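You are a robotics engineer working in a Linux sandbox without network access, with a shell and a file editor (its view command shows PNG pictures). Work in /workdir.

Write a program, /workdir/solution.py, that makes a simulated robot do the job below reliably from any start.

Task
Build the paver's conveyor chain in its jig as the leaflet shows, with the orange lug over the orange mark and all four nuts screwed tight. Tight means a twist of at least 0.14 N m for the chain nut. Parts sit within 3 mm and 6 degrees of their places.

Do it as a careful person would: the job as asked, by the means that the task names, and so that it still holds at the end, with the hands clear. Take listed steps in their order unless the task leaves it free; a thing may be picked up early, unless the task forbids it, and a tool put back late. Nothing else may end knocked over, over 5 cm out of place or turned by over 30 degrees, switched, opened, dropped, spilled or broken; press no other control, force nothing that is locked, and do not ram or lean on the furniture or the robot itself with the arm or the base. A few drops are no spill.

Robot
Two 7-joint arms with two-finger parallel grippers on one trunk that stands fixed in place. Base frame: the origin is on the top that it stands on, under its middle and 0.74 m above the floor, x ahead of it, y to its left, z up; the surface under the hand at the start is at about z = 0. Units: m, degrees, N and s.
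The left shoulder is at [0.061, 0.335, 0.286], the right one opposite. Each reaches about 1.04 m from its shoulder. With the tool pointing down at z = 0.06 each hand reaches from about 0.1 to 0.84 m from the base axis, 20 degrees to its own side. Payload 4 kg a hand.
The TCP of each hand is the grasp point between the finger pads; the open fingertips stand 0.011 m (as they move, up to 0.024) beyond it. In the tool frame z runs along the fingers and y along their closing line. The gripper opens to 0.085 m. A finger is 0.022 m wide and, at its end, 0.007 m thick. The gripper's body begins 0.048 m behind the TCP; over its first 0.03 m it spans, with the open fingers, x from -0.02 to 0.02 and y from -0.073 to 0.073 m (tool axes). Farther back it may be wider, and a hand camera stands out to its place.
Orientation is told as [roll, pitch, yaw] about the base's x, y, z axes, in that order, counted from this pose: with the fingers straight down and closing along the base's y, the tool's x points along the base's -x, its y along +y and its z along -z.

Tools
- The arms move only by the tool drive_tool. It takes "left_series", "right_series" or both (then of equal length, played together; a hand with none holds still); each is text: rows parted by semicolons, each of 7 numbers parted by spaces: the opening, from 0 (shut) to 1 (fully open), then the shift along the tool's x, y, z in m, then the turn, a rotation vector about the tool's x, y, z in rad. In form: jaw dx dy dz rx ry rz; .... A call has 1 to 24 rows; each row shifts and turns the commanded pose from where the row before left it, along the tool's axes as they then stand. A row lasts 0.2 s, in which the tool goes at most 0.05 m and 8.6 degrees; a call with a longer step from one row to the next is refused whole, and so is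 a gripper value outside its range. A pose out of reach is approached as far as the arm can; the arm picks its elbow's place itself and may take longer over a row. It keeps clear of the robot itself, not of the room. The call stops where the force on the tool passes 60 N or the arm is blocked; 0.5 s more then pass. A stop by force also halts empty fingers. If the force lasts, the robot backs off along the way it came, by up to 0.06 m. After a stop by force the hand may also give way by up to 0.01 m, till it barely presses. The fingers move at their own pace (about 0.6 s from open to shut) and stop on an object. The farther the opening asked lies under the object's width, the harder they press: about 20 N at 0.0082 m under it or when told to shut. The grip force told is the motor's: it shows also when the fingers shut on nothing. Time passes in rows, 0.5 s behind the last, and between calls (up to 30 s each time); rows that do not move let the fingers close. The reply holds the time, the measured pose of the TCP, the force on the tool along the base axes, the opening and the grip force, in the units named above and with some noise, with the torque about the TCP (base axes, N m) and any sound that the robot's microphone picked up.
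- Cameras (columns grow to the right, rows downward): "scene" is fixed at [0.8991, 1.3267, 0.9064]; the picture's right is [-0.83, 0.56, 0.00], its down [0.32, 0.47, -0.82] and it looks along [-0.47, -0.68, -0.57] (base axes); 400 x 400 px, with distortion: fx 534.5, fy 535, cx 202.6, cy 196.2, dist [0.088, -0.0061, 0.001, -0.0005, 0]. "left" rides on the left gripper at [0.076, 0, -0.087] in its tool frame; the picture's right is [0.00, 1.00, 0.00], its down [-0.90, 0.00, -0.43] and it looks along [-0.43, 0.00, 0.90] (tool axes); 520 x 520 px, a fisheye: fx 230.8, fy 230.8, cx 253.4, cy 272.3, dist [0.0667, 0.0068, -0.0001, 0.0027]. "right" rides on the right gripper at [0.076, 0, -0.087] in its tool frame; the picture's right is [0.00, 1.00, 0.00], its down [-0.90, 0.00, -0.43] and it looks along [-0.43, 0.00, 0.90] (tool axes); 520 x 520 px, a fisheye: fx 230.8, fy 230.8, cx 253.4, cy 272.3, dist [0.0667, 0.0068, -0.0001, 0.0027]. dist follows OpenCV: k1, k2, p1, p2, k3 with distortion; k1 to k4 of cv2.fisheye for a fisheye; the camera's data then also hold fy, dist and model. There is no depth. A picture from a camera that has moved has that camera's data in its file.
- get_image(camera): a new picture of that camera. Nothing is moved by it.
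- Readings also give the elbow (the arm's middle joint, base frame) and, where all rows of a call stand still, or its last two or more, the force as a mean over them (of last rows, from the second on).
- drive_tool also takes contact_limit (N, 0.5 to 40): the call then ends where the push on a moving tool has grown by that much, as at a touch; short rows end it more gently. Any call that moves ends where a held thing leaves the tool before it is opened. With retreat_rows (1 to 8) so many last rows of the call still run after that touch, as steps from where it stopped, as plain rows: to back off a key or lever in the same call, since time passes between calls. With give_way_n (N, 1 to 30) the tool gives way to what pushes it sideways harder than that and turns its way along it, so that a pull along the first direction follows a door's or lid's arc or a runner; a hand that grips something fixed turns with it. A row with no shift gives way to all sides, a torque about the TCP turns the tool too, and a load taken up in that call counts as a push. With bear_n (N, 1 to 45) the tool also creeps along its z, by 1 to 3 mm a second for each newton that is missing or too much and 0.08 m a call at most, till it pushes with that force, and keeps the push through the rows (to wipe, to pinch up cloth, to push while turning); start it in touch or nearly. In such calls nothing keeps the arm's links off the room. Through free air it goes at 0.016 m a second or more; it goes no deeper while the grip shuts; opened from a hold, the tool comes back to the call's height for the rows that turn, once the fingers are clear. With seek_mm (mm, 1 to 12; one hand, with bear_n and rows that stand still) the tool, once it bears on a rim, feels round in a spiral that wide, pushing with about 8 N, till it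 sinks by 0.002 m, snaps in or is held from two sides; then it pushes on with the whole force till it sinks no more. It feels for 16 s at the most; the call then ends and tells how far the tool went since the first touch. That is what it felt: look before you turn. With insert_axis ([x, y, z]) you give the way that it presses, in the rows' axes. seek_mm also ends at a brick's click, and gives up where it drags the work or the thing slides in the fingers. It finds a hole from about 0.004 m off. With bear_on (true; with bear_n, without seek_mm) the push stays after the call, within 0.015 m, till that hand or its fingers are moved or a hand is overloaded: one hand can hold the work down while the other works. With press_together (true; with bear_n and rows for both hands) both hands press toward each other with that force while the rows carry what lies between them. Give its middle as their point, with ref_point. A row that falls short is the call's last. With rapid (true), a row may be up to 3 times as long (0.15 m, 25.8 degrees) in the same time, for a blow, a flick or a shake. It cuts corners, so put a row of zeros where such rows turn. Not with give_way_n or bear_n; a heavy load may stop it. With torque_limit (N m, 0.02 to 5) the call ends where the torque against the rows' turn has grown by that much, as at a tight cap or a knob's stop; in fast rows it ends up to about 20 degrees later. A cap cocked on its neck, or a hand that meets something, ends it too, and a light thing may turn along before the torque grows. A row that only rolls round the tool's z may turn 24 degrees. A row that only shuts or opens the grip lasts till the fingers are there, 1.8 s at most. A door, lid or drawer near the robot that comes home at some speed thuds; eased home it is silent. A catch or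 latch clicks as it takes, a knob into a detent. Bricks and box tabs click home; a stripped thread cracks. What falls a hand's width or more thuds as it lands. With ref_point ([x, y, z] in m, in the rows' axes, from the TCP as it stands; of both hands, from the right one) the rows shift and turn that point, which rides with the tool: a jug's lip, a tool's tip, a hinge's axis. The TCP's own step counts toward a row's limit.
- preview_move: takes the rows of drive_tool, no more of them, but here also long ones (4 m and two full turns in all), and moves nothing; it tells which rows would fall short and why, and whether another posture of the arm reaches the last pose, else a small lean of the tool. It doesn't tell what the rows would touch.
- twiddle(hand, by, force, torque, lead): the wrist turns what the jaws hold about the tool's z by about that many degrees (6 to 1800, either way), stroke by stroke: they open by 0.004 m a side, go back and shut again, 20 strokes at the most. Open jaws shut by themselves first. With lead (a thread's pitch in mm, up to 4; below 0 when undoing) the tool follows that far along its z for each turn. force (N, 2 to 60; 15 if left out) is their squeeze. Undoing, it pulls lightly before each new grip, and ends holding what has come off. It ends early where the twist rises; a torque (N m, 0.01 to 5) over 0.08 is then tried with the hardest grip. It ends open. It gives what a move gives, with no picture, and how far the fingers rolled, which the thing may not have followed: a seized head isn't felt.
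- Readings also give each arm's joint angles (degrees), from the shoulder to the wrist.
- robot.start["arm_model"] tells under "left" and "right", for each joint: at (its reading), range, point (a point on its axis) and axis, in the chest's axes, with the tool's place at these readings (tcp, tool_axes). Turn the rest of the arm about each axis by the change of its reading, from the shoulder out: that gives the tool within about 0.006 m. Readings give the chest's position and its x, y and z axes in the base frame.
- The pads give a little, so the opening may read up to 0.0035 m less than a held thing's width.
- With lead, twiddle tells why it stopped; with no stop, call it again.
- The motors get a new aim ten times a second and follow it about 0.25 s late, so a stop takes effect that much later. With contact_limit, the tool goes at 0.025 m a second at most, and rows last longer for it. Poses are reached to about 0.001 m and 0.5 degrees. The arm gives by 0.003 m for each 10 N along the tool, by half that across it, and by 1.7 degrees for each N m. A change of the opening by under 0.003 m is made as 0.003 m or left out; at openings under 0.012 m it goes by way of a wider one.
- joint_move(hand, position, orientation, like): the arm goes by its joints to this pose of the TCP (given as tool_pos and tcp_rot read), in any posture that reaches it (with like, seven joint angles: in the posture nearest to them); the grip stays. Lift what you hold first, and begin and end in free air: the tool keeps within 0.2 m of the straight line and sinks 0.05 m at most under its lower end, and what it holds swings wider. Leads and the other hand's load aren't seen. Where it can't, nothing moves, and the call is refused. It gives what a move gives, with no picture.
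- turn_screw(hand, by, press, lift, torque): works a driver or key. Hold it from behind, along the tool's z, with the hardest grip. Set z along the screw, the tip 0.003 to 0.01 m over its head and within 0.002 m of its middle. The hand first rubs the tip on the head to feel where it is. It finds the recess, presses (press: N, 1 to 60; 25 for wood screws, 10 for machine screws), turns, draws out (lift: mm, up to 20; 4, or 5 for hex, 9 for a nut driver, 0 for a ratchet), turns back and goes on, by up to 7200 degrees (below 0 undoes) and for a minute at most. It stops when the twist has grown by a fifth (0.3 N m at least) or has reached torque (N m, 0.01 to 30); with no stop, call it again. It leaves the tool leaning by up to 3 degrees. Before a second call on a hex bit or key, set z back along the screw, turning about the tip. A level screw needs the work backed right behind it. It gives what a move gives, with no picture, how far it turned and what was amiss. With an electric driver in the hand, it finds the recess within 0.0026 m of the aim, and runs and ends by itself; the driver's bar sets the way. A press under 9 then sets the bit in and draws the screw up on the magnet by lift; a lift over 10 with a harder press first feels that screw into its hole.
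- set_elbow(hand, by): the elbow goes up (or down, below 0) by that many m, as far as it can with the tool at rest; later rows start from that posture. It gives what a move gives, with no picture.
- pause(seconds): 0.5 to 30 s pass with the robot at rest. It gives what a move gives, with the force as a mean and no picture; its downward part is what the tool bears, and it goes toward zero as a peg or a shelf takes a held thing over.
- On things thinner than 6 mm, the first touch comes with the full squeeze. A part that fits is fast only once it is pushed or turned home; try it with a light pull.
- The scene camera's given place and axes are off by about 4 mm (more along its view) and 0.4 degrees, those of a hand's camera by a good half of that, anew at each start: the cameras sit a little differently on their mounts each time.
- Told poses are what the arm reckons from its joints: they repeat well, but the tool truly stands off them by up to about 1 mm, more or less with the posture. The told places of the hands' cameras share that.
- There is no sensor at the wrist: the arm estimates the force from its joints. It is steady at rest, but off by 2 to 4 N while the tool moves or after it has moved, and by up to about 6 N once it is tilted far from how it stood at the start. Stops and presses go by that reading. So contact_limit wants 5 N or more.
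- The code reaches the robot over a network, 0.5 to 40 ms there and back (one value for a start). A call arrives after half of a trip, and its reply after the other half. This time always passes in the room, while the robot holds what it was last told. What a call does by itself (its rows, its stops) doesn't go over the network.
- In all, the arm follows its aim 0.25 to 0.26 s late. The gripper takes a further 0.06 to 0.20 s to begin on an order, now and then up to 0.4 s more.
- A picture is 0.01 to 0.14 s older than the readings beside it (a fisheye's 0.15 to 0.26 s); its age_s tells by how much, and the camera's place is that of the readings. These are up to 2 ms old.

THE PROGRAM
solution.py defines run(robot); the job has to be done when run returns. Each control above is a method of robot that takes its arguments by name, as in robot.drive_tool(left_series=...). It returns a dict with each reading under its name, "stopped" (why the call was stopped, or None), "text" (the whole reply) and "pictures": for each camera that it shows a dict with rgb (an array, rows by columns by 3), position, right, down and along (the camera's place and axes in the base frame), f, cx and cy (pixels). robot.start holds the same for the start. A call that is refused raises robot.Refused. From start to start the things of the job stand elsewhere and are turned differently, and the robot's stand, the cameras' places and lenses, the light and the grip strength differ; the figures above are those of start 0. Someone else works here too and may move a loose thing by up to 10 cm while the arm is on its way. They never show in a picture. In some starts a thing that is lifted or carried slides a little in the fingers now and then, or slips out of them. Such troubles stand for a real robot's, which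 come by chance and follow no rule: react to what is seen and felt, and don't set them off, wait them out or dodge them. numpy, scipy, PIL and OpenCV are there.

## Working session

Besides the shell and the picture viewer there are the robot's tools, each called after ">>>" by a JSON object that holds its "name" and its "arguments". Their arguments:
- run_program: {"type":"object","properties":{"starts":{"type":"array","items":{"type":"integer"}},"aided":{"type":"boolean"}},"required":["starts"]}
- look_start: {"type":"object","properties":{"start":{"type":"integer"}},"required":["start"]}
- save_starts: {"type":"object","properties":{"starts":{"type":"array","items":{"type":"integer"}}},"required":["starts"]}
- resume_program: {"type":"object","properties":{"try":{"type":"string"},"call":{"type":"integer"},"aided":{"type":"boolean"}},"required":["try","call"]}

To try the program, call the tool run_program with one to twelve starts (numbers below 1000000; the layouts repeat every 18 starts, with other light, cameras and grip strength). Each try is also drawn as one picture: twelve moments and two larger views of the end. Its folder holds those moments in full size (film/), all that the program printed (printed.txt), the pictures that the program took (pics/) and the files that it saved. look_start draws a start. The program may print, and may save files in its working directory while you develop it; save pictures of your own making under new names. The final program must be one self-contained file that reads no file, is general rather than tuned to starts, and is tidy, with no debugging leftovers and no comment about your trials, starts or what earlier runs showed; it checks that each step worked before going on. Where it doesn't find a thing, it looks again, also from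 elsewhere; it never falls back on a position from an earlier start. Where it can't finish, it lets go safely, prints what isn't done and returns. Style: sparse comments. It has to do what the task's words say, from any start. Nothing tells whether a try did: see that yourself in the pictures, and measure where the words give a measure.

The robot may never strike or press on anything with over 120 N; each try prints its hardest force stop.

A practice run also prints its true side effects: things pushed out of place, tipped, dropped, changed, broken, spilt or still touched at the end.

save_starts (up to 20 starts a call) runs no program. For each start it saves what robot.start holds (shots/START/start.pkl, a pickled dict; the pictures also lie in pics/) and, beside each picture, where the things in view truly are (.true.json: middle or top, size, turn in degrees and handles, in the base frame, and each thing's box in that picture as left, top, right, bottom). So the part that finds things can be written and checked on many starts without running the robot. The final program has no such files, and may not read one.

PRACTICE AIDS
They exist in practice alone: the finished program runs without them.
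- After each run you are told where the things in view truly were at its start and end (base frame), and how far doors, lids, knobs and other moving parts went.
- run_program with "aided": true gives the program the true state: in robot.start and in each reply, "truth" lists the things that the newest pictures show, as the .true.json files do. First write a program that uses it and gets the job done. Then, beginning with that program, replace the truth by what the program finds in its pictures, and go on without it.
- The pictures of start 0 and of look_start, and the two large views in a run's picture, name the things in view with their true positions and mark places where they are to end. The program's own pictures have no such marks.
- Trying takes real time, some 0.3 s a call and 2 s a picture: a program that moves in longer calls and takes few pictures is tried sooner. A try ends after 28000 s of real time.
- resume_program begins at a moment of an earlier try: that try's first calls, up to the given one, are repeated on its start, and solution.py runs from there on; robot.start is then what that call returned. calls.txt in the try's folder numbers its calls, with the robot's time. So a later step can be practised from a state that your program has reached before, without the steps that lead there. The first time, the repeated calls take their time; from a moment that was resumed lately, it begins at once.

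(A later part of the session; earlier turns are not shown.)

```bash
cd /workdir && sed -n 1,330p src/50_job.py
```

```text
# ---------------------------------------------------------------- the job

# Places of the hands as wrist distance and heading from the shoulder, TCP height and tool yaw.
PARKS = {"left": [(0.36, 70, 0.3, 150), (0.45, 60, 0.25, 180), (0.45, 75, 0.25, 90)],
         "right": [(0.26, -10, 0.5, 300), (0.27, 0, 0.48, 220), (0.27, 10, 0.45, 120)]}
SURVEY = {"left": [(0.27, -25, 0.22, 90), (0.26, -72, 0.22, 110), (0.48, -62, 0.22, 150), (0.43, -18, 0.22, 180),
                   (0.54, 8, 0.22, 180), (0.47, 33, 0.22, 180), (0.27, 40, 0.22, 120)],
          "right": [(0.44, 80, 0.22, 90), (0.27, 66, 0.22, 140), (0.27, 45, 0.22, 180)]}
BACK_WALL = block(-1, 1, -1, -0.39, 0, 0.43)
BEHIND_JIG = block(-1, 1, -1, -0.125, 0, 0.28)


class Workplace:
    """What is known of the bench, and how the hands get about and look at it."""

    def __init__(self, robot):
        self.robot = robot
        self.hands = [Hand(robot, "right"), Hand(robot, "left")]
        self.busy = list(self.hands)
        self.jig = self.leaflet = None
        self.furniture, self.rack, self.loose, self.mounted = [], [], [], []

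    def room(self):
        return self.furniture + self.rack + self.loose + self.mounted

    def missing(self):
        counts = {kind: count - sum(part.kind == kind for part in self.loose + self.mounted)
                  for kind, count in COUNTS.items()}
        return {kind: count for kind, count in counts.items() if count > 0}

    def other(self, hand):
        return self.hands[hand is self.hands[0]]

    def cross(self, hand, goal, then=()):
        return hand.travel(goal, self.room(), TRUNK + self.other(hand).bodies(), then)

    def park(self, hand):
        if any(self.cross(hand, hand.linkage.from_polar(*place)) for place in PARKS[hand.name]):
            self.busy.remove(hand)

    def go(self, hand, goal, then=()):
        """Parks the other hand and brings this one to the goal; False if there is no way."""
        if self.other(hand) in self.busy:
            self.park(self.other(hand))
        if hand not in self.busy:
            self.busy.append(hand)
        return self.cross(hand, goal, then)

    def look(self, hand):
        hand.drive([hand.aim])
        picture = self.robot.get_image(camera=hand.name)["pictures"][hand.name]
        return View(picture, hand.pose, hand.width, hand.mount_error)

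    def tour(self, hand, poses):
        return [self.look(hand) for pose in poses if self.go(hand, pose)]

    def learn(self):
        self.spot_jig()
        views = []
        for hand in self.hands:
            views += self.calibrate_on_jig(hand)
            views += self.tour(hand, [hand.linkage.from_polar(*place) for place in SURVEY[hand.name]])
        self.loose = self.search(views, self.missing())
        bars = [part.pose.p for part in self.loose if part.pose.p[2] > RACK_TOP / 2]
        if bars:
            u, v, _ = self.jig.local(bars).T
            self.rack = [Body([block(u.min() - 0.045, u.max() + 0.045, np.median(v) - 0.034,
                                     np.median(v) + 0.034, 0, RACK_TOP)], self.jig)]

    def spot_jig(self):
        pictures = self.robot.start["pictures"]
        views = [View(pictures["scene"])] + [View(pictures[hand.name], hand.pose, hand.width) for hand in self.hands]
        self.jig = find_jig(views)
        for yaw in (90, 180, 270):
            if self.jig is None:
                hand = self.hands[1]
                views += self.tour(hand, [hand.linkage.from_polar(0.3, -20, 0.4, yaw)])
                self.jig = find_jig(views)
        if self.jig is None:
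            raise Trouble("the jig is not to be seen")
        self.furniture = [Body([BEHIND_JIG, BACK_WALL], self.jig)]

    def calibrate_on_jig(self, hand):
        views = []
        for height in (0.12, 0.15, 0.18):
            poses = []
            for u, yaw in ((0.05, 65), (0.05, 155), (-0.07, 245), (-0.07, 335)):
                pose = Pose(self.jig((u, 0, height)), pointing_down(self.jig.yaw + yaw))
                relative = hand.linkage.polar(pose)[3]
                poses.append(Pose(pose.p, about("z", np.clip(relative, 20, 340) - relative) @ pose.R))
            views += self.tour(hand, sorted(poses, key=lambda pose: -hand.linkage.polar(pose)[3]))
            if len(views) < 3:
                continue
            hand.mount_error, jig, support = calibrate(views, Body(JIG, find_jig(views) or self.jig))
            if support > 0.5:
                self.jig, self.leaflet = jig, find_leaflet(views, jig) or self.leaflet
                self.furniture = [Body(JIG, jig), Body([BACK_WALL], jig), self.leaflet or Body([BEHIND_JIG], jig)]
                if self.leaflet or height > 0.16:
                    return views
        raise Trouble("the jig does not look as it should")

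    def search(self, views, wanted):
        eyes = np.array([view.camera.p for view in views])
        reach = 0.05 + 0.7 * eyes[:, 2].max()
        known = TRUNK + self.furniture + self.loose + self.mounted
        return Search(views, eyes.min(0) - reach, eyes.max(0) + reach).parts(wanted, known)

    def measure_loose(self, view, part):
        """Fits a loose part to the view; False if it is not there."""
        others = [Body(DECK, self.jig)] + [other for other in self.loose + self.mounted if other is not part]
        if len(visible_edges(view, part, others)[0]) < 0.4 * len(features(part.kind)[0][1]):
            return True
        pose, support = fit([view], part, ON_BENCH, others, windows=(6, 3, 1.5, 1.5))
        if support > 0.38:
            part.pose = pose
        return support > 0.38

    def review(self, view, focus):
        """Measures the loose parts round a point afresh, and forgets those that have gone."""
        self.loose = [part for part in self.loose
                      if norm((part.pose.p - focus)[:2]) > 0.13 or self.measure_loose(view, part)]

    def look_round(self, point, yaws):
        """Views of a point on the bench from several sides."""
        def ease(hand):
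            return abs(hand.linkage.distance(point) - 0.42) + 0.1 * (hand not in self.busy)

        views = []
        for hand in sorted(self.hands, key=ease):
            ahead = hand.linkage.polar(hand.aim)[3] < 180
            for yaw in (yaws if ahead else yaws[::-1]) if len(views) < 3 else ():
                for back, height in ((0, 0.15), (0.05, 0.17), (0.1, 0.2), (0.16, 0.22)):
                    spot = point + back * self.jig.R[:, 1] * np.sign(0.05 - self.jig.local(point)[1])
                    distance, heading, *_ = hand.linkage.polar(Pose(spot, TOOL_DOWN))
                    hand.opening = FULL_OPENING
                    found = self.tour(hand, [hand.linkage.from_polar(np.clip(distance, 0.265, 0.66), heading, height, yaw)])
                    views += found
                    if found:
                        break
        return views

    def hunt(self, kind, point, hints):
        """Looks for the missing parts of a kind round a point, then all over the bench."""
        tiles = self.jig([(u, v, 0) for u in (-0.4, -0.16, 0.08, 0.32, 0.52) for v in (-0.07, 0.18)])
        tiles = [point, *sorted(tiles, key=lambda tile: norm(tile - point))]
        for yaws, tile in itertools.product(((70, 180, 290), (30, 130, 240)), tiles):
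            views = self.look_round(tile, yaws)
            if len(views) < 2:
                continue
            self.review(max(views, key=lambda view: view.quality(tile * (1, 1, 0))), tile)
            for lost, count in self.missing().items():
                for _ in range(count):
                    poses = [part.pose for part in self.search(views, {lost: 2})] + hints * (lost == kind)
                    search = StraySearch(views, self.jig, self.loose + self.mounted, self.leaflet)
                    self.loose += filter(None, [search.find(lost, tile, 0.2, poses)])
            if kind not in self.missing():
                return True
        return False

    def landings(self, part):
        """Free places for the part, each with the cost of taking it from there with the arm nearest the jig."""
        fitter = min(self.hands, key=lambda hand: hand.linkage.distance(self.jig.p))
        spots = self.jig([(u, v, 0) for u in np.arange(-0.35, 0.43, 0.02) for v in np.arange(-0.15, 0.21, 0.02)])
        spots = spots[abs(fitter.linkage.distance(spots) - 0.44) < 0.16]
        bodies = TRUNK + [body for body in self.room() if body is not part]
        room = clearance(sized(spots + 0.005 * UP, rim_balls(part.kind)[:, 0].max() + 0.012)[:, None], bodies)
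        chosen = []
        for index in np.argsort(0.02 * norm(spots - self.jig.p) - room):
            if room[index] > 0 and all(norm(spots[index] - spot) > 0.06 for spot in chosen):
                chosen.append(spots[index])
        poses = [level(*spot[:2], 0, yaw) for spot in chosen[:24] for yaw in ANY_YAW]
        if not poses:
            return []
        pinch = PINCHES[part.kind][0]
        grasps = [variant @ tool for pose in poses for variant in alike(part.kind, pose) for tool, _ in pinch.tools((0,))]
        costs = station_costs(fitter, grasps, pinch, bodies).reshape(len(poses), -1).min(1)
        return [(pose, cost) for pose, cost in zip(poses, costs) if cost < 2]

    def measure_chain(self, view, focus, held=()):
        """Brings the jig and the parts on it into line with the picture."""
        pose, support = fit([view], Body(JIG, self.jig), (0.003, 0.003, 0.002, 0, 0, 0.005), [*held, *self.loose],
                            self.mounted, near=focus)
        if support < 0.3:
            raise Trouble("the jig is not seen well")
        shift, self.jig = pose @ self.jig.inverse(), pose
        for part in self.mounted:
            part.pose = shift @ part.pose
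        for part in self.mounted:
            if norm((part.pose.p - focus)[:2]) < 0.1:
                others = [Body(DECK, pose), *held, *[other for other in self.mounted if other is not part]]
                spin = 0 if part.kind == "roller" else 0.003
                found, support = fit([view], part, (2e-4, 2e-4, 0, 0, 0, spin), others, windows=(2.5, 1.5, 1.5))
                if support > 0.3:
                    part.pose = found

    def seat(self, kind, u, z):
        """Where a part belongs, going by the pins and bushes as they stand."""
        nominal = self.jig @ level(u * PITCH, 0, z)
        if kind == "pin link":
            return nominal
        carrier = "bushed link" if kind in ("roller", "inner bar") else "pin link"
        pegs = [part.pose((*hole, 0)) for part in self.mounted if part.kind == carrier for hole in HOLES]
        pegs = np.array(pegs + [self.jig((*post.corners[0], 0)) for post in POSTS if carrier == "pin link"])
        holes = nominal([(0, 0, 0)] if kind in ("roller", "nut") else [(*hole, 0) for hole in HOLES])
        mates = np.array([pegs[norm((pegs - hole)[:, :2]).argmin()] for hole in holes])
        along = mates[-1] - mates[0] if len(mates) > 1 else nominal.R[:, 0]
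        return level(*mates.mean(0)[:2], nominal.p[2], np.degrees(np.arctan2(along[1], along[0])))


def sits(kind, pose, seat):
    off = seat.inverse() @ pose
    turned = kind not in ("roller", "nut") and abs(wrap(off.yaw, SYMMETRY[kind])) > 4
    return norm(off.p[:2]) < 0.0028 and abs(off.p[2]) < 0.0022 and off.tilt < 4 and not turned


def require(why, what):
    if why:
        raise Trouble(f"{what} was stopped ({why})")


class Job(Workplace):
    def __init__(self, robot):
        super().__init__(robot)
        self.plan = self.held = self.last_seen = None
        self.tightened = False

    # ---- taking and leaving parts

    def choose(self, kind, seat):
        """The best plan for a part of this kind. One that lies on the jig goes first."""
        def best(plans):
            return cheapest(plan._replace(cost=plan.cost + 0.5 * (plan.hand not in self.busy))
                            for plan in plans if plan)

        parts, bodies = [part for part in self.loose if part.kind == kind], TRUNK + self.room()
        parts = [part for part in parts if (abs(self.jig.local(part.pose.p)[:2]) < (0.23, 0.05)).all()] or parts
        pairs = list(itertools.product(self.hands, parts))
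        plan = best(fitting_plan(hand, part, seat, bodies) for hand, part in pairs)
        if plan is None or plan.cost > STAGING_COST + 1:
            plan = best([plan] + [staging_plan(hand, part, self.landings(part), bodies) for hand, part in pairs])
        if plan is None:
            raise Trouble(f"no {kind} can be taken as it lies")
        return plan

    def approach(self, hand, goal):
        """Brings the hand over a pose to which it can then be lowered."""
        if self.go(hand, hand.hover(goal), then=[goal]):
            return True
        hand.shunned.append(goal)
        return False

    def fetch(self, plan):
        hand, part, pinch = plan.hand, plan.part, plan.pinch
        part.pose, self.last_seen, hand.opening = plan.source, plan.source.p, pinch.opening
        if not self.approach(hand, plan.source @ plan.tool):
            raise Trouble(f"there is no way to the {part.kind}")
        view = self.look(hand)
        self.review(view, part.pose.p)
        if self.missing():
            self.loose += [found for found in self.search([view], self.missing()) if self.measure_loose(view, found)]
        if part not in self.loose or norm(part.pose.p - plan.source.p) > 0.008:
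            raise Trouble(f"the {part.kind} has moved")
        grasp = part.pose @ plan.tool
        if station_costs(hand, [grasp], pinch, TRUNK + self.room())[0] == np.inf:
            raise Trouble(f"something is in the way of the {part.kind}")
        self.loose.remove(part)
        hand.shunned.append(grasp)
        why = hand.lower(grasp, limit=10)
        require(hand.pose.p[2] > grasp.p[2] + 0.002 and why, f"reaching for the {part.kind}")
        if why:
            hand.drive([hand.aim.shifted(0.0015 * UP)])
        hand.jaws(0)
        self.plan, self.held = plan, hand.pose.inverse() @ part.pose
        self.held.p[1] = plan.tool.inverse().p[1]
        hand.load = carried(self.held, rim_balls(part.kind)[::2])
        self.check_grip()
        hand.shunned.pop()
        self.lift()

    def lift(self):
        """Lifts the held part: off a pin it is undone or drawn by feel."""
        hand, part = self.plan.hand, self.plan.part
        pose = hand.pose @ self.held
        on_chain = pose.p[2] < 0.075 and (abs(self.jig.local(pose.p)[:2]) < (0.2, 0.02)).all()
        if on_chain and part.kind == "nut" and pose.p[2] > 0.056 and pose.tilt < 15:
            self.twiddle(hand, -1, hand.pose.p[2] + 0.076 - pose.p[2])
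            hand.jaws(0)
        require(hand.rise(**({"contact_limit": 25} if on_chain else {})), f"lifting the {part.kind}")
        self.check_grip()

    def holding(self):
        hand = self.plan.hand
        return hand.opening == 0 and abs(hand.width - self.plan.pinch.width) < 0.004

    def check_grip(self):
        if not self.holding():
            raise Trouble(f"the {self.plan.part.kind} is not in the fingers")

    def release(self):
        plan, self.plan = self.plan, None
        self.last_seen = plan.hand.pose.p
        plan.hand.jaws(max(plan.pinch.opening, plan.hand.width + 0.008))
        plan.hand.load = plan.hand.load[:0]
        require(plan.hand.rise(), "drawing the hand back")

    def put_down(self):
        """Stands the held part on a free spot, or lowers it where it is if there is no way to one."""
        hand, part = self.plan.hand, self.plan.part
        landings, goal = self.landings(part), None
        for _ in range(6 if landings else 0):
            plan = with_landing(self.plan._replace(tool=self.held.inverse()), landings, TRUNK + self.room())
            if plan.cost < np.inf and self.approach(hand, plan.target @ plan.tool):
                goal = plan.target @ plan.tool
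                break
        hand.lower((goal or hand.aim.shifted(-lowest(hand.shape(hand.aim)) * UP)).shifted(-0.0005 * UP), limit=8)
        kept = self.holding()
        self.release()
        if goal and kept:
            part.pose = Pose(plan.target.p * (1, 1, 0), turn(swing(plan.target.R[:, 2], UP)) @ plan.target.R)
            self.loose.append(part)

    # ---- fitting parts

    def sight(self):
        """Carries the part to where the camera sees both it and its place."""
        hand, goal = self.plan.hand, self.plan.target @ self.held.inverse()
        hover = hand.hover(goal)
        for offset in ((0.045, 0.03), (0.045, -0.03), (0.02, 0.04), (0.02, -0.04), (0, 0.05), (0, -0.05), (0, 0)):
```

```bash
cd /workdir && sed -n 331,800p src/50_job.py; cat dev/dbg.py build.sh resume.sh
```

```text
            if self.go(hand, hover.shifted(hover.heading @ (*offset, 0)), then=[hover, goal]):
                return self.look(hand)
        hand.shunned.append(goal)
        raise Trouble("there is no way to the jig")

    def measure_held(self, view):
        """Finds the part in the fingers: as it was taken, unless it has clearly slid or swung."""
        self.check_grip()
        part, axes = self.plan.part, view.tool.heading
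        spin = 0 if part.kind == "roller" else 0.1 if part.kind in ("pin link", "nut") else 0.02
        part.pose, support = fit([view], Part(part.kind, view.tool @ self.held), (0.003, 0.001, 0.0005, 0.005, 0.02, spin),
                                 axes=axes, windows=(8, 4, 2, 1.5, 1.5))
        least = support + 0.1
        pivot = view.tool @ Pose((fingertip(self.plan.pinch.width) - 0.004) * UP)
        for x, z, pitch in itertools.product((-0.005, 0.005), (0, 0.005), (-20, -7, 7, 20)):
            start = pivot @ Pose((x, 0, z), about("y", pitch)) @ pivot.inverse() @ view.tool @ self.held
            pose, found = fit([view], Part(part.kind, start), (0.01, 0.001, 0.005, 0.005, 0.3, spin),
                              axes=axes, windows=(12, 8, 4, 2, 1.5, 1.5))
            if found > least:
                part.pose, support, least = pose, found, found
        if support < 0.3:
            raise Trouble(f"the {part.kind} is not seen in the fingers")
        self.held = view.tool.inverse() @ part.pose
        self.plan.hand.load = carried(self.held, rim_balls(part.kind)[::2])

    def mount(self, kind, u, z):
        plan, hand, part = self.plan, self.plan.hand, self.plan.part
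        rims = [rim - z for rim in RIMS[kind]]
        for _ in range(3):
            view = self.sight()
            self.measure_held(view)
            self.measure_chain(view, plan.target.p, [part])
            seat = self.seat(kind, u, z)
            yaw = part.pose.yaw if kind in ("roller", "nut") else seat.yaw + 180 * round((part.pose.yaw - seat.yaw) / 180)
            goal = level(*seat.p, yaw) @ self.held.inverse()
            slanted = kind == "nut" and goal.tilt < 175
            if slanted or station_costs(hand, [goal], plan.pinch, TRUNK + self.room())[0] == np.inf:
                raise Trouble(f"the {kind} can't be fitted as it is held")
            if self.screw(hand, goal) if kind == "nut" else self.slide(hand, goal, rims):
                self.release()
                return self.confirm(hand, Part(kind, level(*seat.p, yaw)), u, z)
            self.check_grip()
            self.lift() if kind != "nut" else require(hand.rise(contact_limit=25), "lifting the nut")
        hand.shunned.append(goal)
        raise Trouble(f"the {kind} does not go on")

    def slide(self, hand, goal, rims):
        """Lowers the part over its pins or into its pocket; False if it meets their rims."""
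        if hand.lower(goal, rims) and self.holding():
            if hand.pose.p[2] - goal.p[2] > rims[-1] - 0.0035:
                return False
            if hand.pose.p[2] - goal.p[2] > 0.002:
                hand.drive(straight(hand.aim, Pose(hand.aim.p * (1, 1, 0) + goal.p * UP, hand.aim.R)),
                           contact_limit=15, give_way_n=3)
        return True

    def screw(self, hand, goal):
        """Starts the nut on its thread and runs it down; False if it misses the pin."""
        hand.lower(goal.shifted(0.006 * UP), [0.008, 0.004], limit=6)
        if hand.pose.p[2] - goal.p[2] > 0.0125 or not self.holding():
            return False
        why = self.twiddle(hand, 1, goal.p[2] - 0.006)
        self.tightened = "twist" in (why or "") and hand.pose.p[2] < goal.p[2] + 0.0015
        return True

    def twiddle(self, hand, sense, z):
        """Turns a nut down (sense 1) or up (-1) until it stops or the tool has passed that height."""
        for _ in range(6):
            reply = self.robot.twiddle(hand=hand.name, by=1800 * sense, torque=0.25 if sense > 0 else 0.5,
                                       lead=1.75 * sense)
            hand.read(reply, lost=True)
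            hand.opening = hand.width
            if reply["stopped"] or sense * (z - hand.pose.p[2]) > 0:
                break
        return reply["stopped"]

    def confirm(self, hand, part, u, z):
        """Looks at the part that was let go; it counts as fitted only if it sits in its place."""
        kind, view = part.kind, self.look(hand)
        self.measure_chain(view, part.pose.p, [part])
        seat, others = self.seat(kind, u, z), [Body(DECK, self.jig), *self.mounted]
        starts = [level(*seat.p, part.pose.yaw + yaw) for yaw in ((0, 20, 40) if kind == "nut" else (0,))]
        spin = {"roller": 0, "nut": 0.2}.get(kind, 0.03)
        part.pose, support = max((fit([view], Part(kind, start), (0.002, 0.002, 0, 0, 0, spin), others)
                                  for start in starts), key=lambda found: found[1])
        free, better = fit([view], part, (0.002, 0.002, 0.004, 0.05, 0.05, spin), others, windows=(6, 4, 2.5, 1.5, 1.5))
        if support < 0.4 or not sits(kind, free if better > support + 0.1 else part.pose, seat):
            raise Trouble(f"the {kind} is not seen in its place")
        self.loose.append(part)

    # ---- the whole job

    def free_hands(self):
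        if self.plan is not None:
            if self.holding() and not self.plan.hand.rise(contact_limit=25):
                self.put_down()
            else:
                self.release()
        for hand in self.busy:
            hand.rise()

    def adopt(self, kind, seat):
        """Counts a part that sits in this place as fitted."""
        for part in self.loose:
            if part.kind == kind and sits(kind, part.pose, seat) and (self.tightened or kind != "nut"):
                self.loose.remove(part)
                self.mounted.append(Part(kind, level(*part.pose.p[:2], seat.p[2], part.pose.yaw)))
                return True
        return False

    def step(self, kind, u, z):
        self.tightened = False
        for _ in range(25):
            try:
                self.free_hands()
                seat = self.seat(kind, u, z)
                if self.adopt(kind, seat):
                    return
                if kind in self.missing():
                    if self.hunt(kind, self.last_seen, [seat]):
                        continue
                    break
                self.tightened = False
                self.fetch(self.choose(kind, seat))
                if self.plan.target is None:
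                    self.put_down()
                else:
                    self.mount(kind, u, z)
            except (Trouble, self.robot.Refused) as trouble:
                print(f"Trying again: {trouble}.")
        raise Trouble(f"a {kind} is not to be found" if kind in self.missing() else f"the {kind} would not go on")

    def build(self):
        self.learn()
        self.last_seen = self.jig.p
        for step in RECIPE:
            self.step(*step)

    def finish(self):
        """Lets go of whatever is held and takes the hands away."""
        for _ in range(3):
            try:
                self.free_hands()
                for hand in self.busy[:] if self.jig else []:
                    self.park(hand)
                return
            except (Trouble, self.robot.Refused) as trouble:
                print(f"Trying again: {trouble}.")


def run(robot):
    job = Job(robot)
    try:
        job.build()
        print("The chain is built and its nuts are tight.")
    except (Trouble, robot.Refused) as trouble:
        left = ", ".join(kind for kind, _, _ in RECIPE[len(job.mounted):])
        print(f"Not done: {trouble}. Still to be fitted: {left}.")
    job.finish()


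# ---- dev only
import pickle as _pk, time as _tm
np.set_printoptions(precision=2,suppress=True,linewidth=200)
_LOG=open('dbg.txt','w');_N=[0];_JOB=[None];_LAST=[{}];_CALLS=[0];_STATES={}
def dbg(*a):
    print(f"{_LAST[0].get('time_s',0):6.1f}",*a,file=_LOG,flush=True)
def _rel(a,b):
    d=a.inverse()@b;return f'{d.p*1e3} {np.degrees(turn_vector(d.R))}'
def _wrap(cls,name,after=None,before=None):
    f=getattr(cls,name)
    def g(self,*a,**k):
        if before:before(self,*a,**k)
        try: r=f(self,*a,**k)
        except Trouble as e:
            if not hasattr(e,'told'): dbg('  TROUBLE in',name,':',e);e.told=1
            raise
        if after:after(self,r,*a,**k)
        return r
    setattr(cls,name,g)
def _init(self,r,robot):_JOB[0]=self
_wrap(Job,'__init__',_init)
_View0=View.__init__
def _vi(self,picture,tool=None,opening=None,mount_error=np.zeros(6)):
    _View0(self,picture,tool,opening,mount_error);self.args=(picture,tool and (tool.p,tool.R),opening,np.array(mount_error))
View.__init__=_vi
_P=lambda p:(p.p,p.R)
_B=lambda b:([(x.corners,x.radius,x.z0,x.z1,x.bores,x.chamfer) for x in b.solids],_P(b.pose))
_val=lambda h,k:np.array(_LAST[0].get(f'{h.name}_{k}',0))
def _look(self,v,hand):
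    _N[0]+=1;v.n=_N[0];pic=dict(v.args[0]);pic['rgb']=cv2.imencode('.png',np.asarray(pic['rgb']))[1]
    _pk.dump(dict(pic=pic,tool=v.args[1],opening=v.args[2],mount=v.args[3],hand=hand.name,q=_val(hand,'joint angles'),call=_CALLS[0],jig=self.jig and _P(self.jig),
        leaflet=self.leaflet and _P(self.leaflet.pose),rack=[_B(b) for b in self.rack],
        loose=[(p.kind,*_P(p.pose)) for p in self.loose],mounted=[(p.kind,*_P(p.pose)) for p in self.mounted],fits=[]),open(f'v{v.n:03d}.pkl','wb'))
    dbg('  look',v.n,hand.name,hand.pose.p*1e3,'w',round(hand.width*1e3,1),'call',_CALLS[0])
_wrap(Workplace,'look',_look)
_fit0=fit;_FITS=[];_QUIET=[0]
def fit(views,body,freedom,*a,**k):
    pose,s=_fit0(views,body,freedom,*a,**k);kind=getattr(body,'kind','jig')
    if not _QUIET[0]:
        _FITS.append((getattr(views[0],'n',0),kind,_P(body.pose),_P(pose),s))
        dbg('     fit',kind,body.pose.p*1e3,_rel(body.pose,pose),f'{s:.2f}')
    return pose,s
def _quiet(cls,name):
    f=getattr(cls,name)
    def g(*a,**k):
        _QUIET[0]+=1
        try:return f(*a,**k)
        finally:_QUIET[0]-=1
    setattr(cls,name,g)
_quiet(StraySearch,'find')
_wrap(StraySearch,'find',lambda s,r,kind,c,*a:dbg('   stray',kind,c*1e3,[v.n for v in s.views],r and (r.pose.p*1e3,'tilt %.0f'%r.pose.tilt,'score %.2f'%r.score)))
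_cal0=calibrate
def calibrate(v,b):
    r=_cal0(v,b);dbg('calib',len(v),r[0]*1e3,r[1].p*1e3,round(r[1].yaw,2),round(r[2],2));return r
def _drive(self,r,poses,**o):
    if o or r or 1<len(poses)<4:
        dbg('    drive',len(poses),'z %.1f'%(poses[-1].p[2]*1e3),'miss',(self.pose.p-poses[-1].p)*1e3,np.degrees(turn_vector(self.pose.R@poses[-1].R.T)),'F',_val(self,'wrist_force'),'w %.1f'%(self.width*1e3),('STOP '+r) if r else '')
_wrap(Hand,'drive',_drive)
_wrap(Hand,'jaws',lambda s,r,o:dbg('    jaws',round(o,3),'w %.1f'%(s.width*1e3),_val(s,'grip_force'),'F',_val(s,'wrist_force')))
_wrap(Hand,'travel',lambda s,r,g,*a:r or dbg('    NO WAY',s.name,g.p,s.linkage.polar(g)))
_wrap(Job,'choose',lambda s,r,*a:dbg(' plan',r.hand.name,r.part.pose.p*1e3,'tilt %.0f'%r.part.pose.tilt,'cost %.1f'%r.cost,'pitch %.0f'%(180-r.tool.tilt),'pinch',PINCHES[r.part.kind].index(r.pinch),'STAGING' if r.target is None else ''))
_wrap(Job,'learn',lambda s,r:dbg(' learnt; missing',s.missing(),'leaflet',s.leaflet is not None))
_wrap(Job,'put_down',lambda s,r:dbg(' PUT DOWN',s.loose[-1].kind,s.loose[-1].pose.p*1e3))
_wrap(Job,'measure_held',lambda s,r,v:dbg('   held',_rel(s.plan.tool.inverse(),s.held)))
def _dump(s,*a):
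    i=RECIPE.index(a);dbg('STEP',i,*a,'call',_CALLS[0])
    _STATES[i]=dict(call=_CALLS[0],step=i,jig=_P(s.jig),furniture=[_B(b) for b in s.furniture],rack=[_B(b) for b in s.rack],leaflet=s.leaflet and _P(s.leaflet.pose),
        loose=[(p.kind,*_P(p.pose)) for p in s.loose],
        mounted=[(p.kind,*_P(p.pose)) for p in s.mounted],busy=[h.name for h in s.busy],
        hands={h.name:(h.mount_error,_P(h.aim),h.opening) for h in s.hands},start={k:v for k,v in s.robot.start.items() if k in('arm_model','chest position','chest axes')})
    _pk.dump(_STATES,open('states.pkl','wb'));_pk.dump(_FITS,open('fits.pkl','wb'))
_wrap(Job,'step',before=_dump)
_wrap(Job,'hunt',before=lambda s,k,p,h:dbg(' HUNT',k,p*1e3))
_RESUME=_TEST=None
for _n in('mount','fetch','free_hands','finish','confirm'):_wrap(Job,_n)
_run0=run
def run(robot):
    class R:
        start=dict(robot.start);Refused=robot.Refused
        def __getattr__(s,n):
            f=getattr(robot,n)
            def g(**k):
                _CALLS[0]+=1
                try:r=f(**k)
                except robot.Refused as e:dbg('    REFUSED',n,e);raise
                if 'left_tool_pos' in r:_LAST[0]=r
                if n!='twiddle' and 'sound' in r.get('text',''):dbg('    SOUND',[l for l in r['text'].split('\n') if 'sound' in l])
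                if n=='preview_move' and ('fall short' in r['text'] or 'no clear' in r['text']):dbg('    preview',r['text'][:150].replace('\n',' '))
                if n=='twiddle':
                    h=k['hand'];dbg('   ',n,k,r[h+'_tool_pos'],r[h+'_tcp_rot'],r[h+'_grip_width'],r['stopped'],'|',[l for l in r['text'].split('\n') if not l.startswith(('left_','right_','chest','time_s'))])
                return r
            return g
    if _RESUME:
        S=_pk.loads(_RESUME);R.start.update(S['start']);_CALLS[0]=S['call']
        def learn(s):
            B=lambda l:[Body([Solid(*x) for x in b],Pose(*p)) for b,p in l]
            s.jig=Pose(*S['jig']);s.furniture=B(S['furniture']);s.rack=B(S['rack']);s.leaflet=S['leaflet'] and Body(LEAFLET,Pose(*S['leaflet']))
            s.loose=[Part(k,Pose(p,R_)) for k,p,R_ in S['loose']];s.mounted=[Part(k,Pose(p,R_)) for k,p,R_ in S['mounted']]
            s.busy=[h for h in s.hands if h.name in S['busy']];s.last_seen=s.jig.p
            for h in s.hands:h.mount_error,a,h.opening=S['hands'][h.name];h.aim=Pose(*a);h.agreed=8
        Job.learn=learn;_step=Job.step
        if _TEST:
            j=Job(R());learn(j)
            return _TEST(j)
        Job.step=lambda s,*a:_step(s,*a) if S['step']<=RECIPE.index(a)<S['until'] else None
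    t=_tm.time()
    try:_run0(R())
    finally:dbg('END real',round(_tm.time()-t));_pk.dump(_FITS,open('fits.pkl','wb'))
#!/bin/bash
# usage: build.sh [extra files]  -> solution.py ; also tmp/sol.py for offline tests
cd /workdir; cat src/[0-9]*.py "$@" > solution.py; cat src/[0-9]*.py > tmp/sol.py
#!/bin/bash
# usage: resume.sh run step [until] [extra]
cd /workdir; python - "$@" <<'P'
import sys,pickle
S=pickle.load(open(f'runs/{sys.argv[1]}/states.pkl','rb'))[int(sys.argv[2])];S['until']=int(sys.argv[3]) if len(sys.argv)>3 else 99
open('tmp/resume.py','w').write(f'_RESUME={pickle.dumps(S)!r}\n');print('call',S['call'])
P
./build.sh dev/dbg.py tmp/resume.py $4
```

```bash
cd /workdir && cp -r src bak/src_v2 && cat tmp/lg.sh tmp/util.py && echo ---- && cat tmp/peg2.py && echo ---- && cat tmp/fake.py | head -120; ls runs | tail -12
```

```text
#!/bin/bash
# lg.sh RUN FROMSTEP [TOSTEP]: the log without the fits
awk -v a="STEP $2 " -v b="STEP ${3:-99} " 'index($0,a){p=1} index($0,b){p=0} p' /workdir/runs/$1/dbg.txt | grep -v "     fit" | sed -e 's/; the commanded pose.*//' -e 's/the force on the tool changed by as much as was asked/touch/' -e "s/{'hand.*'by': \(-\?[0-9]*\),.*}/\1/" | uniq -f1 | cut -c1-${W:-190}
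import sys,pickle,time;sys.path.insert(0,'/workdir/tmp')
from sol import *
np.set_printoptions(precision=2,suppress=True,linewidth=160)
def views_of(run,mount=None):
    log=pickle.load(open(f'/workdir/runs/{run}/log.pkl','rb'))
    out=[]
    for l in log:
        v=View(l[4],Pose(l[1],l[2]),l[3],mount[l[0]] if mount else np.zeros(6));v.hand=l[0];v.raw=l[4]['rgb'];out.append(v)
    return out
def draw(view,bodies,k=2,centre=None,hw=None,others=None,mask=False,spacing=.002):
    im=view.raw[...,::-1].copy()
    if mask:
        for m,c in((view.fingers,(0,0,255)),(view.frame,(255,0,0))):
            cv2.drawContours(im,cv2.findContours(m,cv2.RETR_LIST,cv2.CHAIN_APPROX_NONE)[0],-1,c,1)
    if centre is None: c=np.array([260,260.]);hw=260
    else: c=view.project(np.array(centre))
    n=int(2*hw*k)
    im=cv2.warpAffine(im,np.array([[k,0,n/2-c[0]*k],[0,k,n/2-c[1]*k]]),(n,n),flags=cv2.INTER_CUBIC)
    for b in bodies:
        pts,_=visible_edges(view,b,[o for o in (others if others is not None else bodies) if o is not b],spacing)
        if len(pts)==0:continue
        for p in (view.project(b.pose(pts))-c)*k+n/2: cv2.circle(im,(int(p[0]*8),int(p[1]*8)),6,(0,255,0),-1,cv2.LINE_AA,3)
    return im
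def sheet(ims,cols,path='/workdir/tmp/a.png'):
    ims=list(ims)
    while len(ims)%cols: ims.append(np.zeros_like(ims[0]))
    cv2.imwrite(path,np.vstack([np.hstack(ims[r:r+cols]) for r in range(0,len(ims),cols)]))
def load(run,n):
    d=pickle.load(open(f'/workdir/runs/{run}/v{n:03d}.pkl','rb'));pic=dict(d['pic']);pic['rgb']=cv2.imdecode(pic['rgb'],1)
    v=View(pic,Pose(*d['tool']),d['opening'],d['mount']);v.raw=pic['rgb'];v.d=d;v.n=n;v.hand=d['hand']
    v.jig=d['jig'] and Pose(*d['jig']);v.loose=[Part(k,Pose(p,R)) for k,p,R in d['loose']];v.mounted=[Part(k,Pose(p,R)) for k,p,R in d['mounted']]
    return v
def fits(run,n):
    return [(k,Pose(*a),Pose(*b),s) for m,k,a,b,s in pickle.load(open(f'/workdir/runs/{run}/fits.pkl','rb')) if m==n]
----
from util import *
R=pickle.load(open('peg0.pkl','rb'))+pickle.load(open('peg1.pkl','rb'))
for kind in('bushed link','roller','inner bar','outer bar','lug bar','nut'):
    A=np.array([r[6] for r in R if r[2]==kind and '42' not in r[0]]);print(kind,len(A))
    for i,nm in enumerate(('single local','single multi','double local','double multi')):
        a=A[:,3*i:3*i+3];d=norm(a[:,:2]);print('   ',nm,'mean',a[:,:2].mean(0),'p50,90,max',np.percentile(d,[50,90,100]),'sup',np.percentile(a[:,2],[0,50]))
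for r in R:
    if '42' in r[0] and r[4]=='pin link' and r[1]%3==0:print(r[1:4],r[5],r[6][3:6],r[6][9:])
----
from util import *
import sol,glob,os
class Fake:
    """Kinematics only: follows rows exactly."""
    class Refused(Exception):pass
    def __init__(s,start):
        s.start=start;s.hands={n:Hand(s,n) for n in('left','right')};s.t=0;s.grip={};s.previews=0
    def reply(s):
        r={'stopped':None,'text':''}
        for n,h in s.hands.items():
            r[n+'_tool_pos']=h.pose.p;r[n+'_tcp_rot']=Rotation.from_matrix(h.pose.R@TOOL_DOWN).as_euler('xyz',degrees=True)
            r[n+'_grip_width']=h.width;r[n+'_elbow']=h.linkage.joints(h.pose)[0];r[n+'_joint angles']=[0]*6+[h.roll]
        return r
    def drive_tool(s,**k):
        for n,h in s.hands.items():
            if n+'_series' in k:
                for row in k[n+'_series'].split(';'):
                    v=np.array(row.split(),float);assert norm(v[1:4])<=.05 and norm(v[4:])<=np.radians(8.6),v
                    h.pose=h.pose.nudged(v[1:]);h.width=max(v[0]*.085,s.grip.get(n,0) if v[0]==0 else 0);s.t+=.2
                    h.roll+=wrap((h.linkage.polar(h.pose)[3]-180)*h.linkage.sense-h.roll);assert abs(h.roll)<185,h.roll
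        s.t+=.5;return s.reply()
    def preview_move(s,**k):s.previews+=1;return s.reply()
    def set_elbow(s,**k):return s.reply()
    def twiddle(s,hand,by,**k):
        h=s.hands[hand];h.pose=h.pose.shifted(-.006*np.sign(by)*UP);r=s.reply();r['stopped']='twist';return r
class Blind(Job):
    def look(s,hand):return None
    def review(s,*a):pass
    def measure_chain(s,*a):pass
    def measure_held(s,view):s.plan.part.pose=s.plan.hand.pose@s.held
    def confirm(s,hand,part,u,z):s.loose.append(part)
    def fetch(s,plan):
        s.robot.grip[plan.hand.name]=plan.pinch.width
        s.log.append(f"{plan.part.kind[0]}{plan.hand.name[0].upper()}{'' if plan.target else 's'}{plan.cost:.1f}");super().fetch(plan)
    def hunt(s,*a):return False
    def park(s,hand):
        super().park(hand)
        if hand in s.busy:s.log.append('NOPARK')
def worlds():
    out={}
    for k,(jp,jy,lp,ly,parts) in pickle.load(open('/workdir/tmp/worlds.pkl','rb')).items():
        out[k]=(level(*jp,jy),Body(LEAFLET,level(*lp,ly)@Pose(R=about('x',30))),[(kd,level(*p,y)) for kd,p,y in parts])
    for d in sorted(glob.glob('/workdir/runs/012_*')):
        S=pickle.load(open(d+'/states.pkl','rb'))[0]
        out[int(d.split('start')[1])]=(Pose(*S['jig']),Body(LEAFLET,Pose(*S['fixed'][1][1])),[(kd,Pose(p,R)) for kd,p,R in S['loose']])
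    return out
def make(k,w):
    st=pickle.load(open(f'/workdir/shots/{k%18}/start.pkl','rb'));j=Blind(Fake(st));j.log=[]
    j.jig,j.leaflet,parts=w;j.loose=[Part(kd,p) for kd,p in parts];j.last_seen=j.jig.p
    j.furniture=[Body(JIG,j.jig),Body([BACK_WALL],j.jig),j.leaflet]
    u,v,_=j.jig.local([p.pose.p for p in j.loose if p.pose.p[2]>.006]).T
    j.rack=[Body([block(u.min()-.045,u.max()+.045,np.median(v)-.034,np.median(v)+.034,0,RACK_TOP)],j.jig)]
    return j
def one(a):
    k,w=a;j=make(k,w);t=time.time()
    n=[len(j.tour(h,[h.linkage.from_polar(*p) for p in SURVEY[h.name]])) for h in j.hands]
    try:
        for st in RECIPE:j.step(*st)
        j.finish()
    except Trouble as e:j.log.append(str(e))
    return f'{k} {n} real {time.time()-t:.0f} sim {j.robot.t:.0f} '+' '.join(j.log)
if __name__=='__main__':
    import multiprocessing as mp
    with mp.Pool(2) as P:
        for r in P.imap(one,[(k,w) for k,w in worlds().items() if len(sys.argv)<2 or str(k) in sys.argv]):print(r,flush=True)
012_start29
012_start32
013_start25
014_start36
014_start37
014_start38
014_start39
014_start40
014_start41
014_start42
014_start43
014_start44
```

```bash
cd /workdir && tmp/lg.sh 014_start38 16 19 | cut -c1-330 | head -90
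```

```text
 495.0 STEP 16 nut 1.5 0.06 call 374
 495.0  plan left [377.84 652.99  -0.  ] tilt 0 cost 0.9 pitch 0 pinch 0 
 503.8   look 69 left [377.9 653.2 113. ] w 33.1 call 380
 508.4     drive 6 z 26.3 miss [-0.34 -0.1  -0.92] [-0.02  0.14  0.26] F [2.  0.1 0.2] w 33.1 
 509.5     jaws 0 w 19.1 32.7 F [2.  0.  0.5]
 510.8     drive 3 z 115.4 miss [-0.01  0.01  0.58] [0.06 0.07 0.24] F [-0.1 -0.5  1.5] w 19.1 
 514.3   look 70 left [374.1 254.  114.7] w 19.1 call 387
 514.3    held [-0.14 -1.36  0.96] [ 0.13 -0.64  2.43]
 515.7     drive 2 z 115.4 miss [-0.16  0.67 -1.26] [0.06 0.13 0.  ] F [ 0.2 -0.3  1. ] w 19.1 
 518.1     drive 8 z 91.4 miss [0.04 0.17 4.44] [0.16 0.03 0.  ] F [-0.9  0.2  0.9] w 19.1 STOP stopped in row 8 (left hand): touch
 580.2     twiddle 1800 [0.4179, 0.2831, 0.0928] [0.0, -0.8, -50.0] 0.0292 None | ['fingers rolled: 950.0', 'strokes: 6']
 649.7     twiddle 1800 [0.4184, 0.2835, 0.0878] [-0.9, -0.1, -50.4] 0.0292 None | ['fingers rolled: 900.0', 'strokes: 6']
 687.0     twiddle 1800 [0.4186, 0.283, 0.086] [0.0, 1.1, 48.7] 0.0292 the twist at the wrist rose to the torque asked for | ['fingers rolled: 296.0', 'strokes: 4', 'stopped: the twist at th
 687.9     jaws 0.037 w 37.1 0.1 F [-0.6  0.   0.9]
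 688.9     drive 2 z 113.0 miss [ 0.  -0.1  0.7] [ 0.08 -0.07  0.  ] F [ 2.1 -0.1 -1.9] w 37.1 
 689.6   look 71 left [418.7 282.8 113.2] w 37.1 call 396
 689.6 STEP 17 nut 0.5 0.06 call 396
 689.6  plan left [628.12 578.87  -0.  ] tilt 0 cost 0.9 pitch 0 pinch 0 
 694.9   look 72 left [628.2 578.7 113.1] w 33.1 call 400
 699.5     drive 6 z 26.3 miss [-0.08  0.4  -0.02] [-0.01  0.1  -0.14] F [ 1.4 -1.4  0. ] w 33.1 
 700.6     jaws 0 w 18.7 32.5 F [ 1.4 -1.3  0.2]
 701.8     drive 3 z 116.4 miss [ 0.13 -0.07  0.39] [-0.01  0.08 -0.22] F [-0.1  1.4 -0.8] w 18.7 
 705.6   look 73 left [322.8 220.8 116.2] w 18.7 call 407
 705.6    held [ 0.69 -0.29 -0.17] [-0.04  0.35 -1.94]
 707.2     drive 2 z 116.4 miss [ 0.83 -0.64  0.14] [-0.05  0.06 -0.  ] F [-0.1 -1.5 -1.1] w 18.7 
 709.3     drive 8 z 92.3 miss [-0.17 -0.34  4.35] [ 0.02 -0.06 -0.  ] F [ 1.2  0.2 -0.3] w 18.7 STOP stopped in row 6 (left hand): touch
 771.6     twiddle 1800 [0.3728, 0.2375, 0.0923] [0.4, 0.1, -65.0] 0.0292 None | ['fingers rolled: 950.0', 'strokes: 6']
 841.4     twiddle 1800 [0.3728, 0.2377, 0.0884] [0.1, -0.7, -65.5] 0.0292 None | ['fingers rolled: 900.0', 'strokes: 6']
 879.0     twiddle 1800 [0.3718, 0.2385, 0.087] [-0.4, -0.3, 32.4] 0.0292 the twist at the wrist rose to the torque asked for | ['fingers rolled: 296.0', 'strokes: 4', 'stopped: the twist at
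 880.1     jaws 0.037 w 37.1 0.0 F [ 0.7 -0.5  0.3]
 881.0     drive 2 z 113.0 miss [-0.1  -0.6  -0.15] [-0.03 -0.14 -0.  ] F [-0.4  1.3 -0.9] w 37.1 
 881.8   look 74 left [371.8 238.  112.7] w 37.1 call 416
 881.8 STEP 18 nut -0.5 0.06 call 416
 881.8  plan left [380.43 440.71  -0.  ] tilt 0 cost 0.9 pitch 0 pinch 0 
 887.2   look 75 left [379.9 441.2 112.6] w 33.1 call 420
 891.8     drive 6 z 26.3 miss [-0.12  0.41 -0.02] [-0.2   0.02  0.02] F [ 0.7 -0.5  2. ] w 33.1 
 892.7     jaws 0 w 18.7 32.7 F [ 0.6 -0.5  2.1]
 894.0     drive 3 z 116.3 miss [-0.9  -0.16 -0.43] [-0.17  0.01  0.12] F [0.  1.9 0.5] w 18.7 
 896.6   look 76 left [274.7 190.5 115.5] w 18.7 call 427
 896.6    held [ 0.17 -0.85 -0.03] [-0.19 -0.08 -0.25]
 898.2     drive 2 z 116.1 miss [ 0.34  0.33 -1.03] [ 0.13  0.25 -0.  ] F [ 1.5 -1.  -0.1] w 18.7 
 900.3     drive 8 z 92.1 miss [-0.06  0.23  4.21] [ 0.17  0.11 -0.  ] F [1.4 0.9 1.2] w 18.7 STOP stopped in row 7 (left hand): touch
 962.4     twiddle 1800 [0.3277, 0.1929, 0.0915] [-0.2, 0.3, -79.9] 0.0292 None | ['fingers rolled: 950.0', 'strokes: 6']
1032.1     twiddle 1800 [0.3269, 0.1926, 0.0869] [0.7, 0.4, -80.1] 0.0292 None | ['fingers rolled: 900.0', 'strokes: 6']
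1069.5     twiddle 1800 [0.327, 0.1933, 0.0856] [0.3, -0.8, 16.7] 0.0292 the twist at the wrist rose to the torque asked for | ['fingers rolled: 296.0', 'strokes: 4', 'stopped: the twist at 
1070.5     jaws 0.037 w 37.1 0.1 F [ 2.4 -0.5 -1. ]
1071.4     drive 2 z 113.1 miss [-0.3  -0.7   0.02] [ 0.03 -0.1   0.1 ] F [ 0.4  0.7 -0.6] w 37.1 
1072.1   look 77 left [326.8 192.6 113.4] w 37.1 call 436
```

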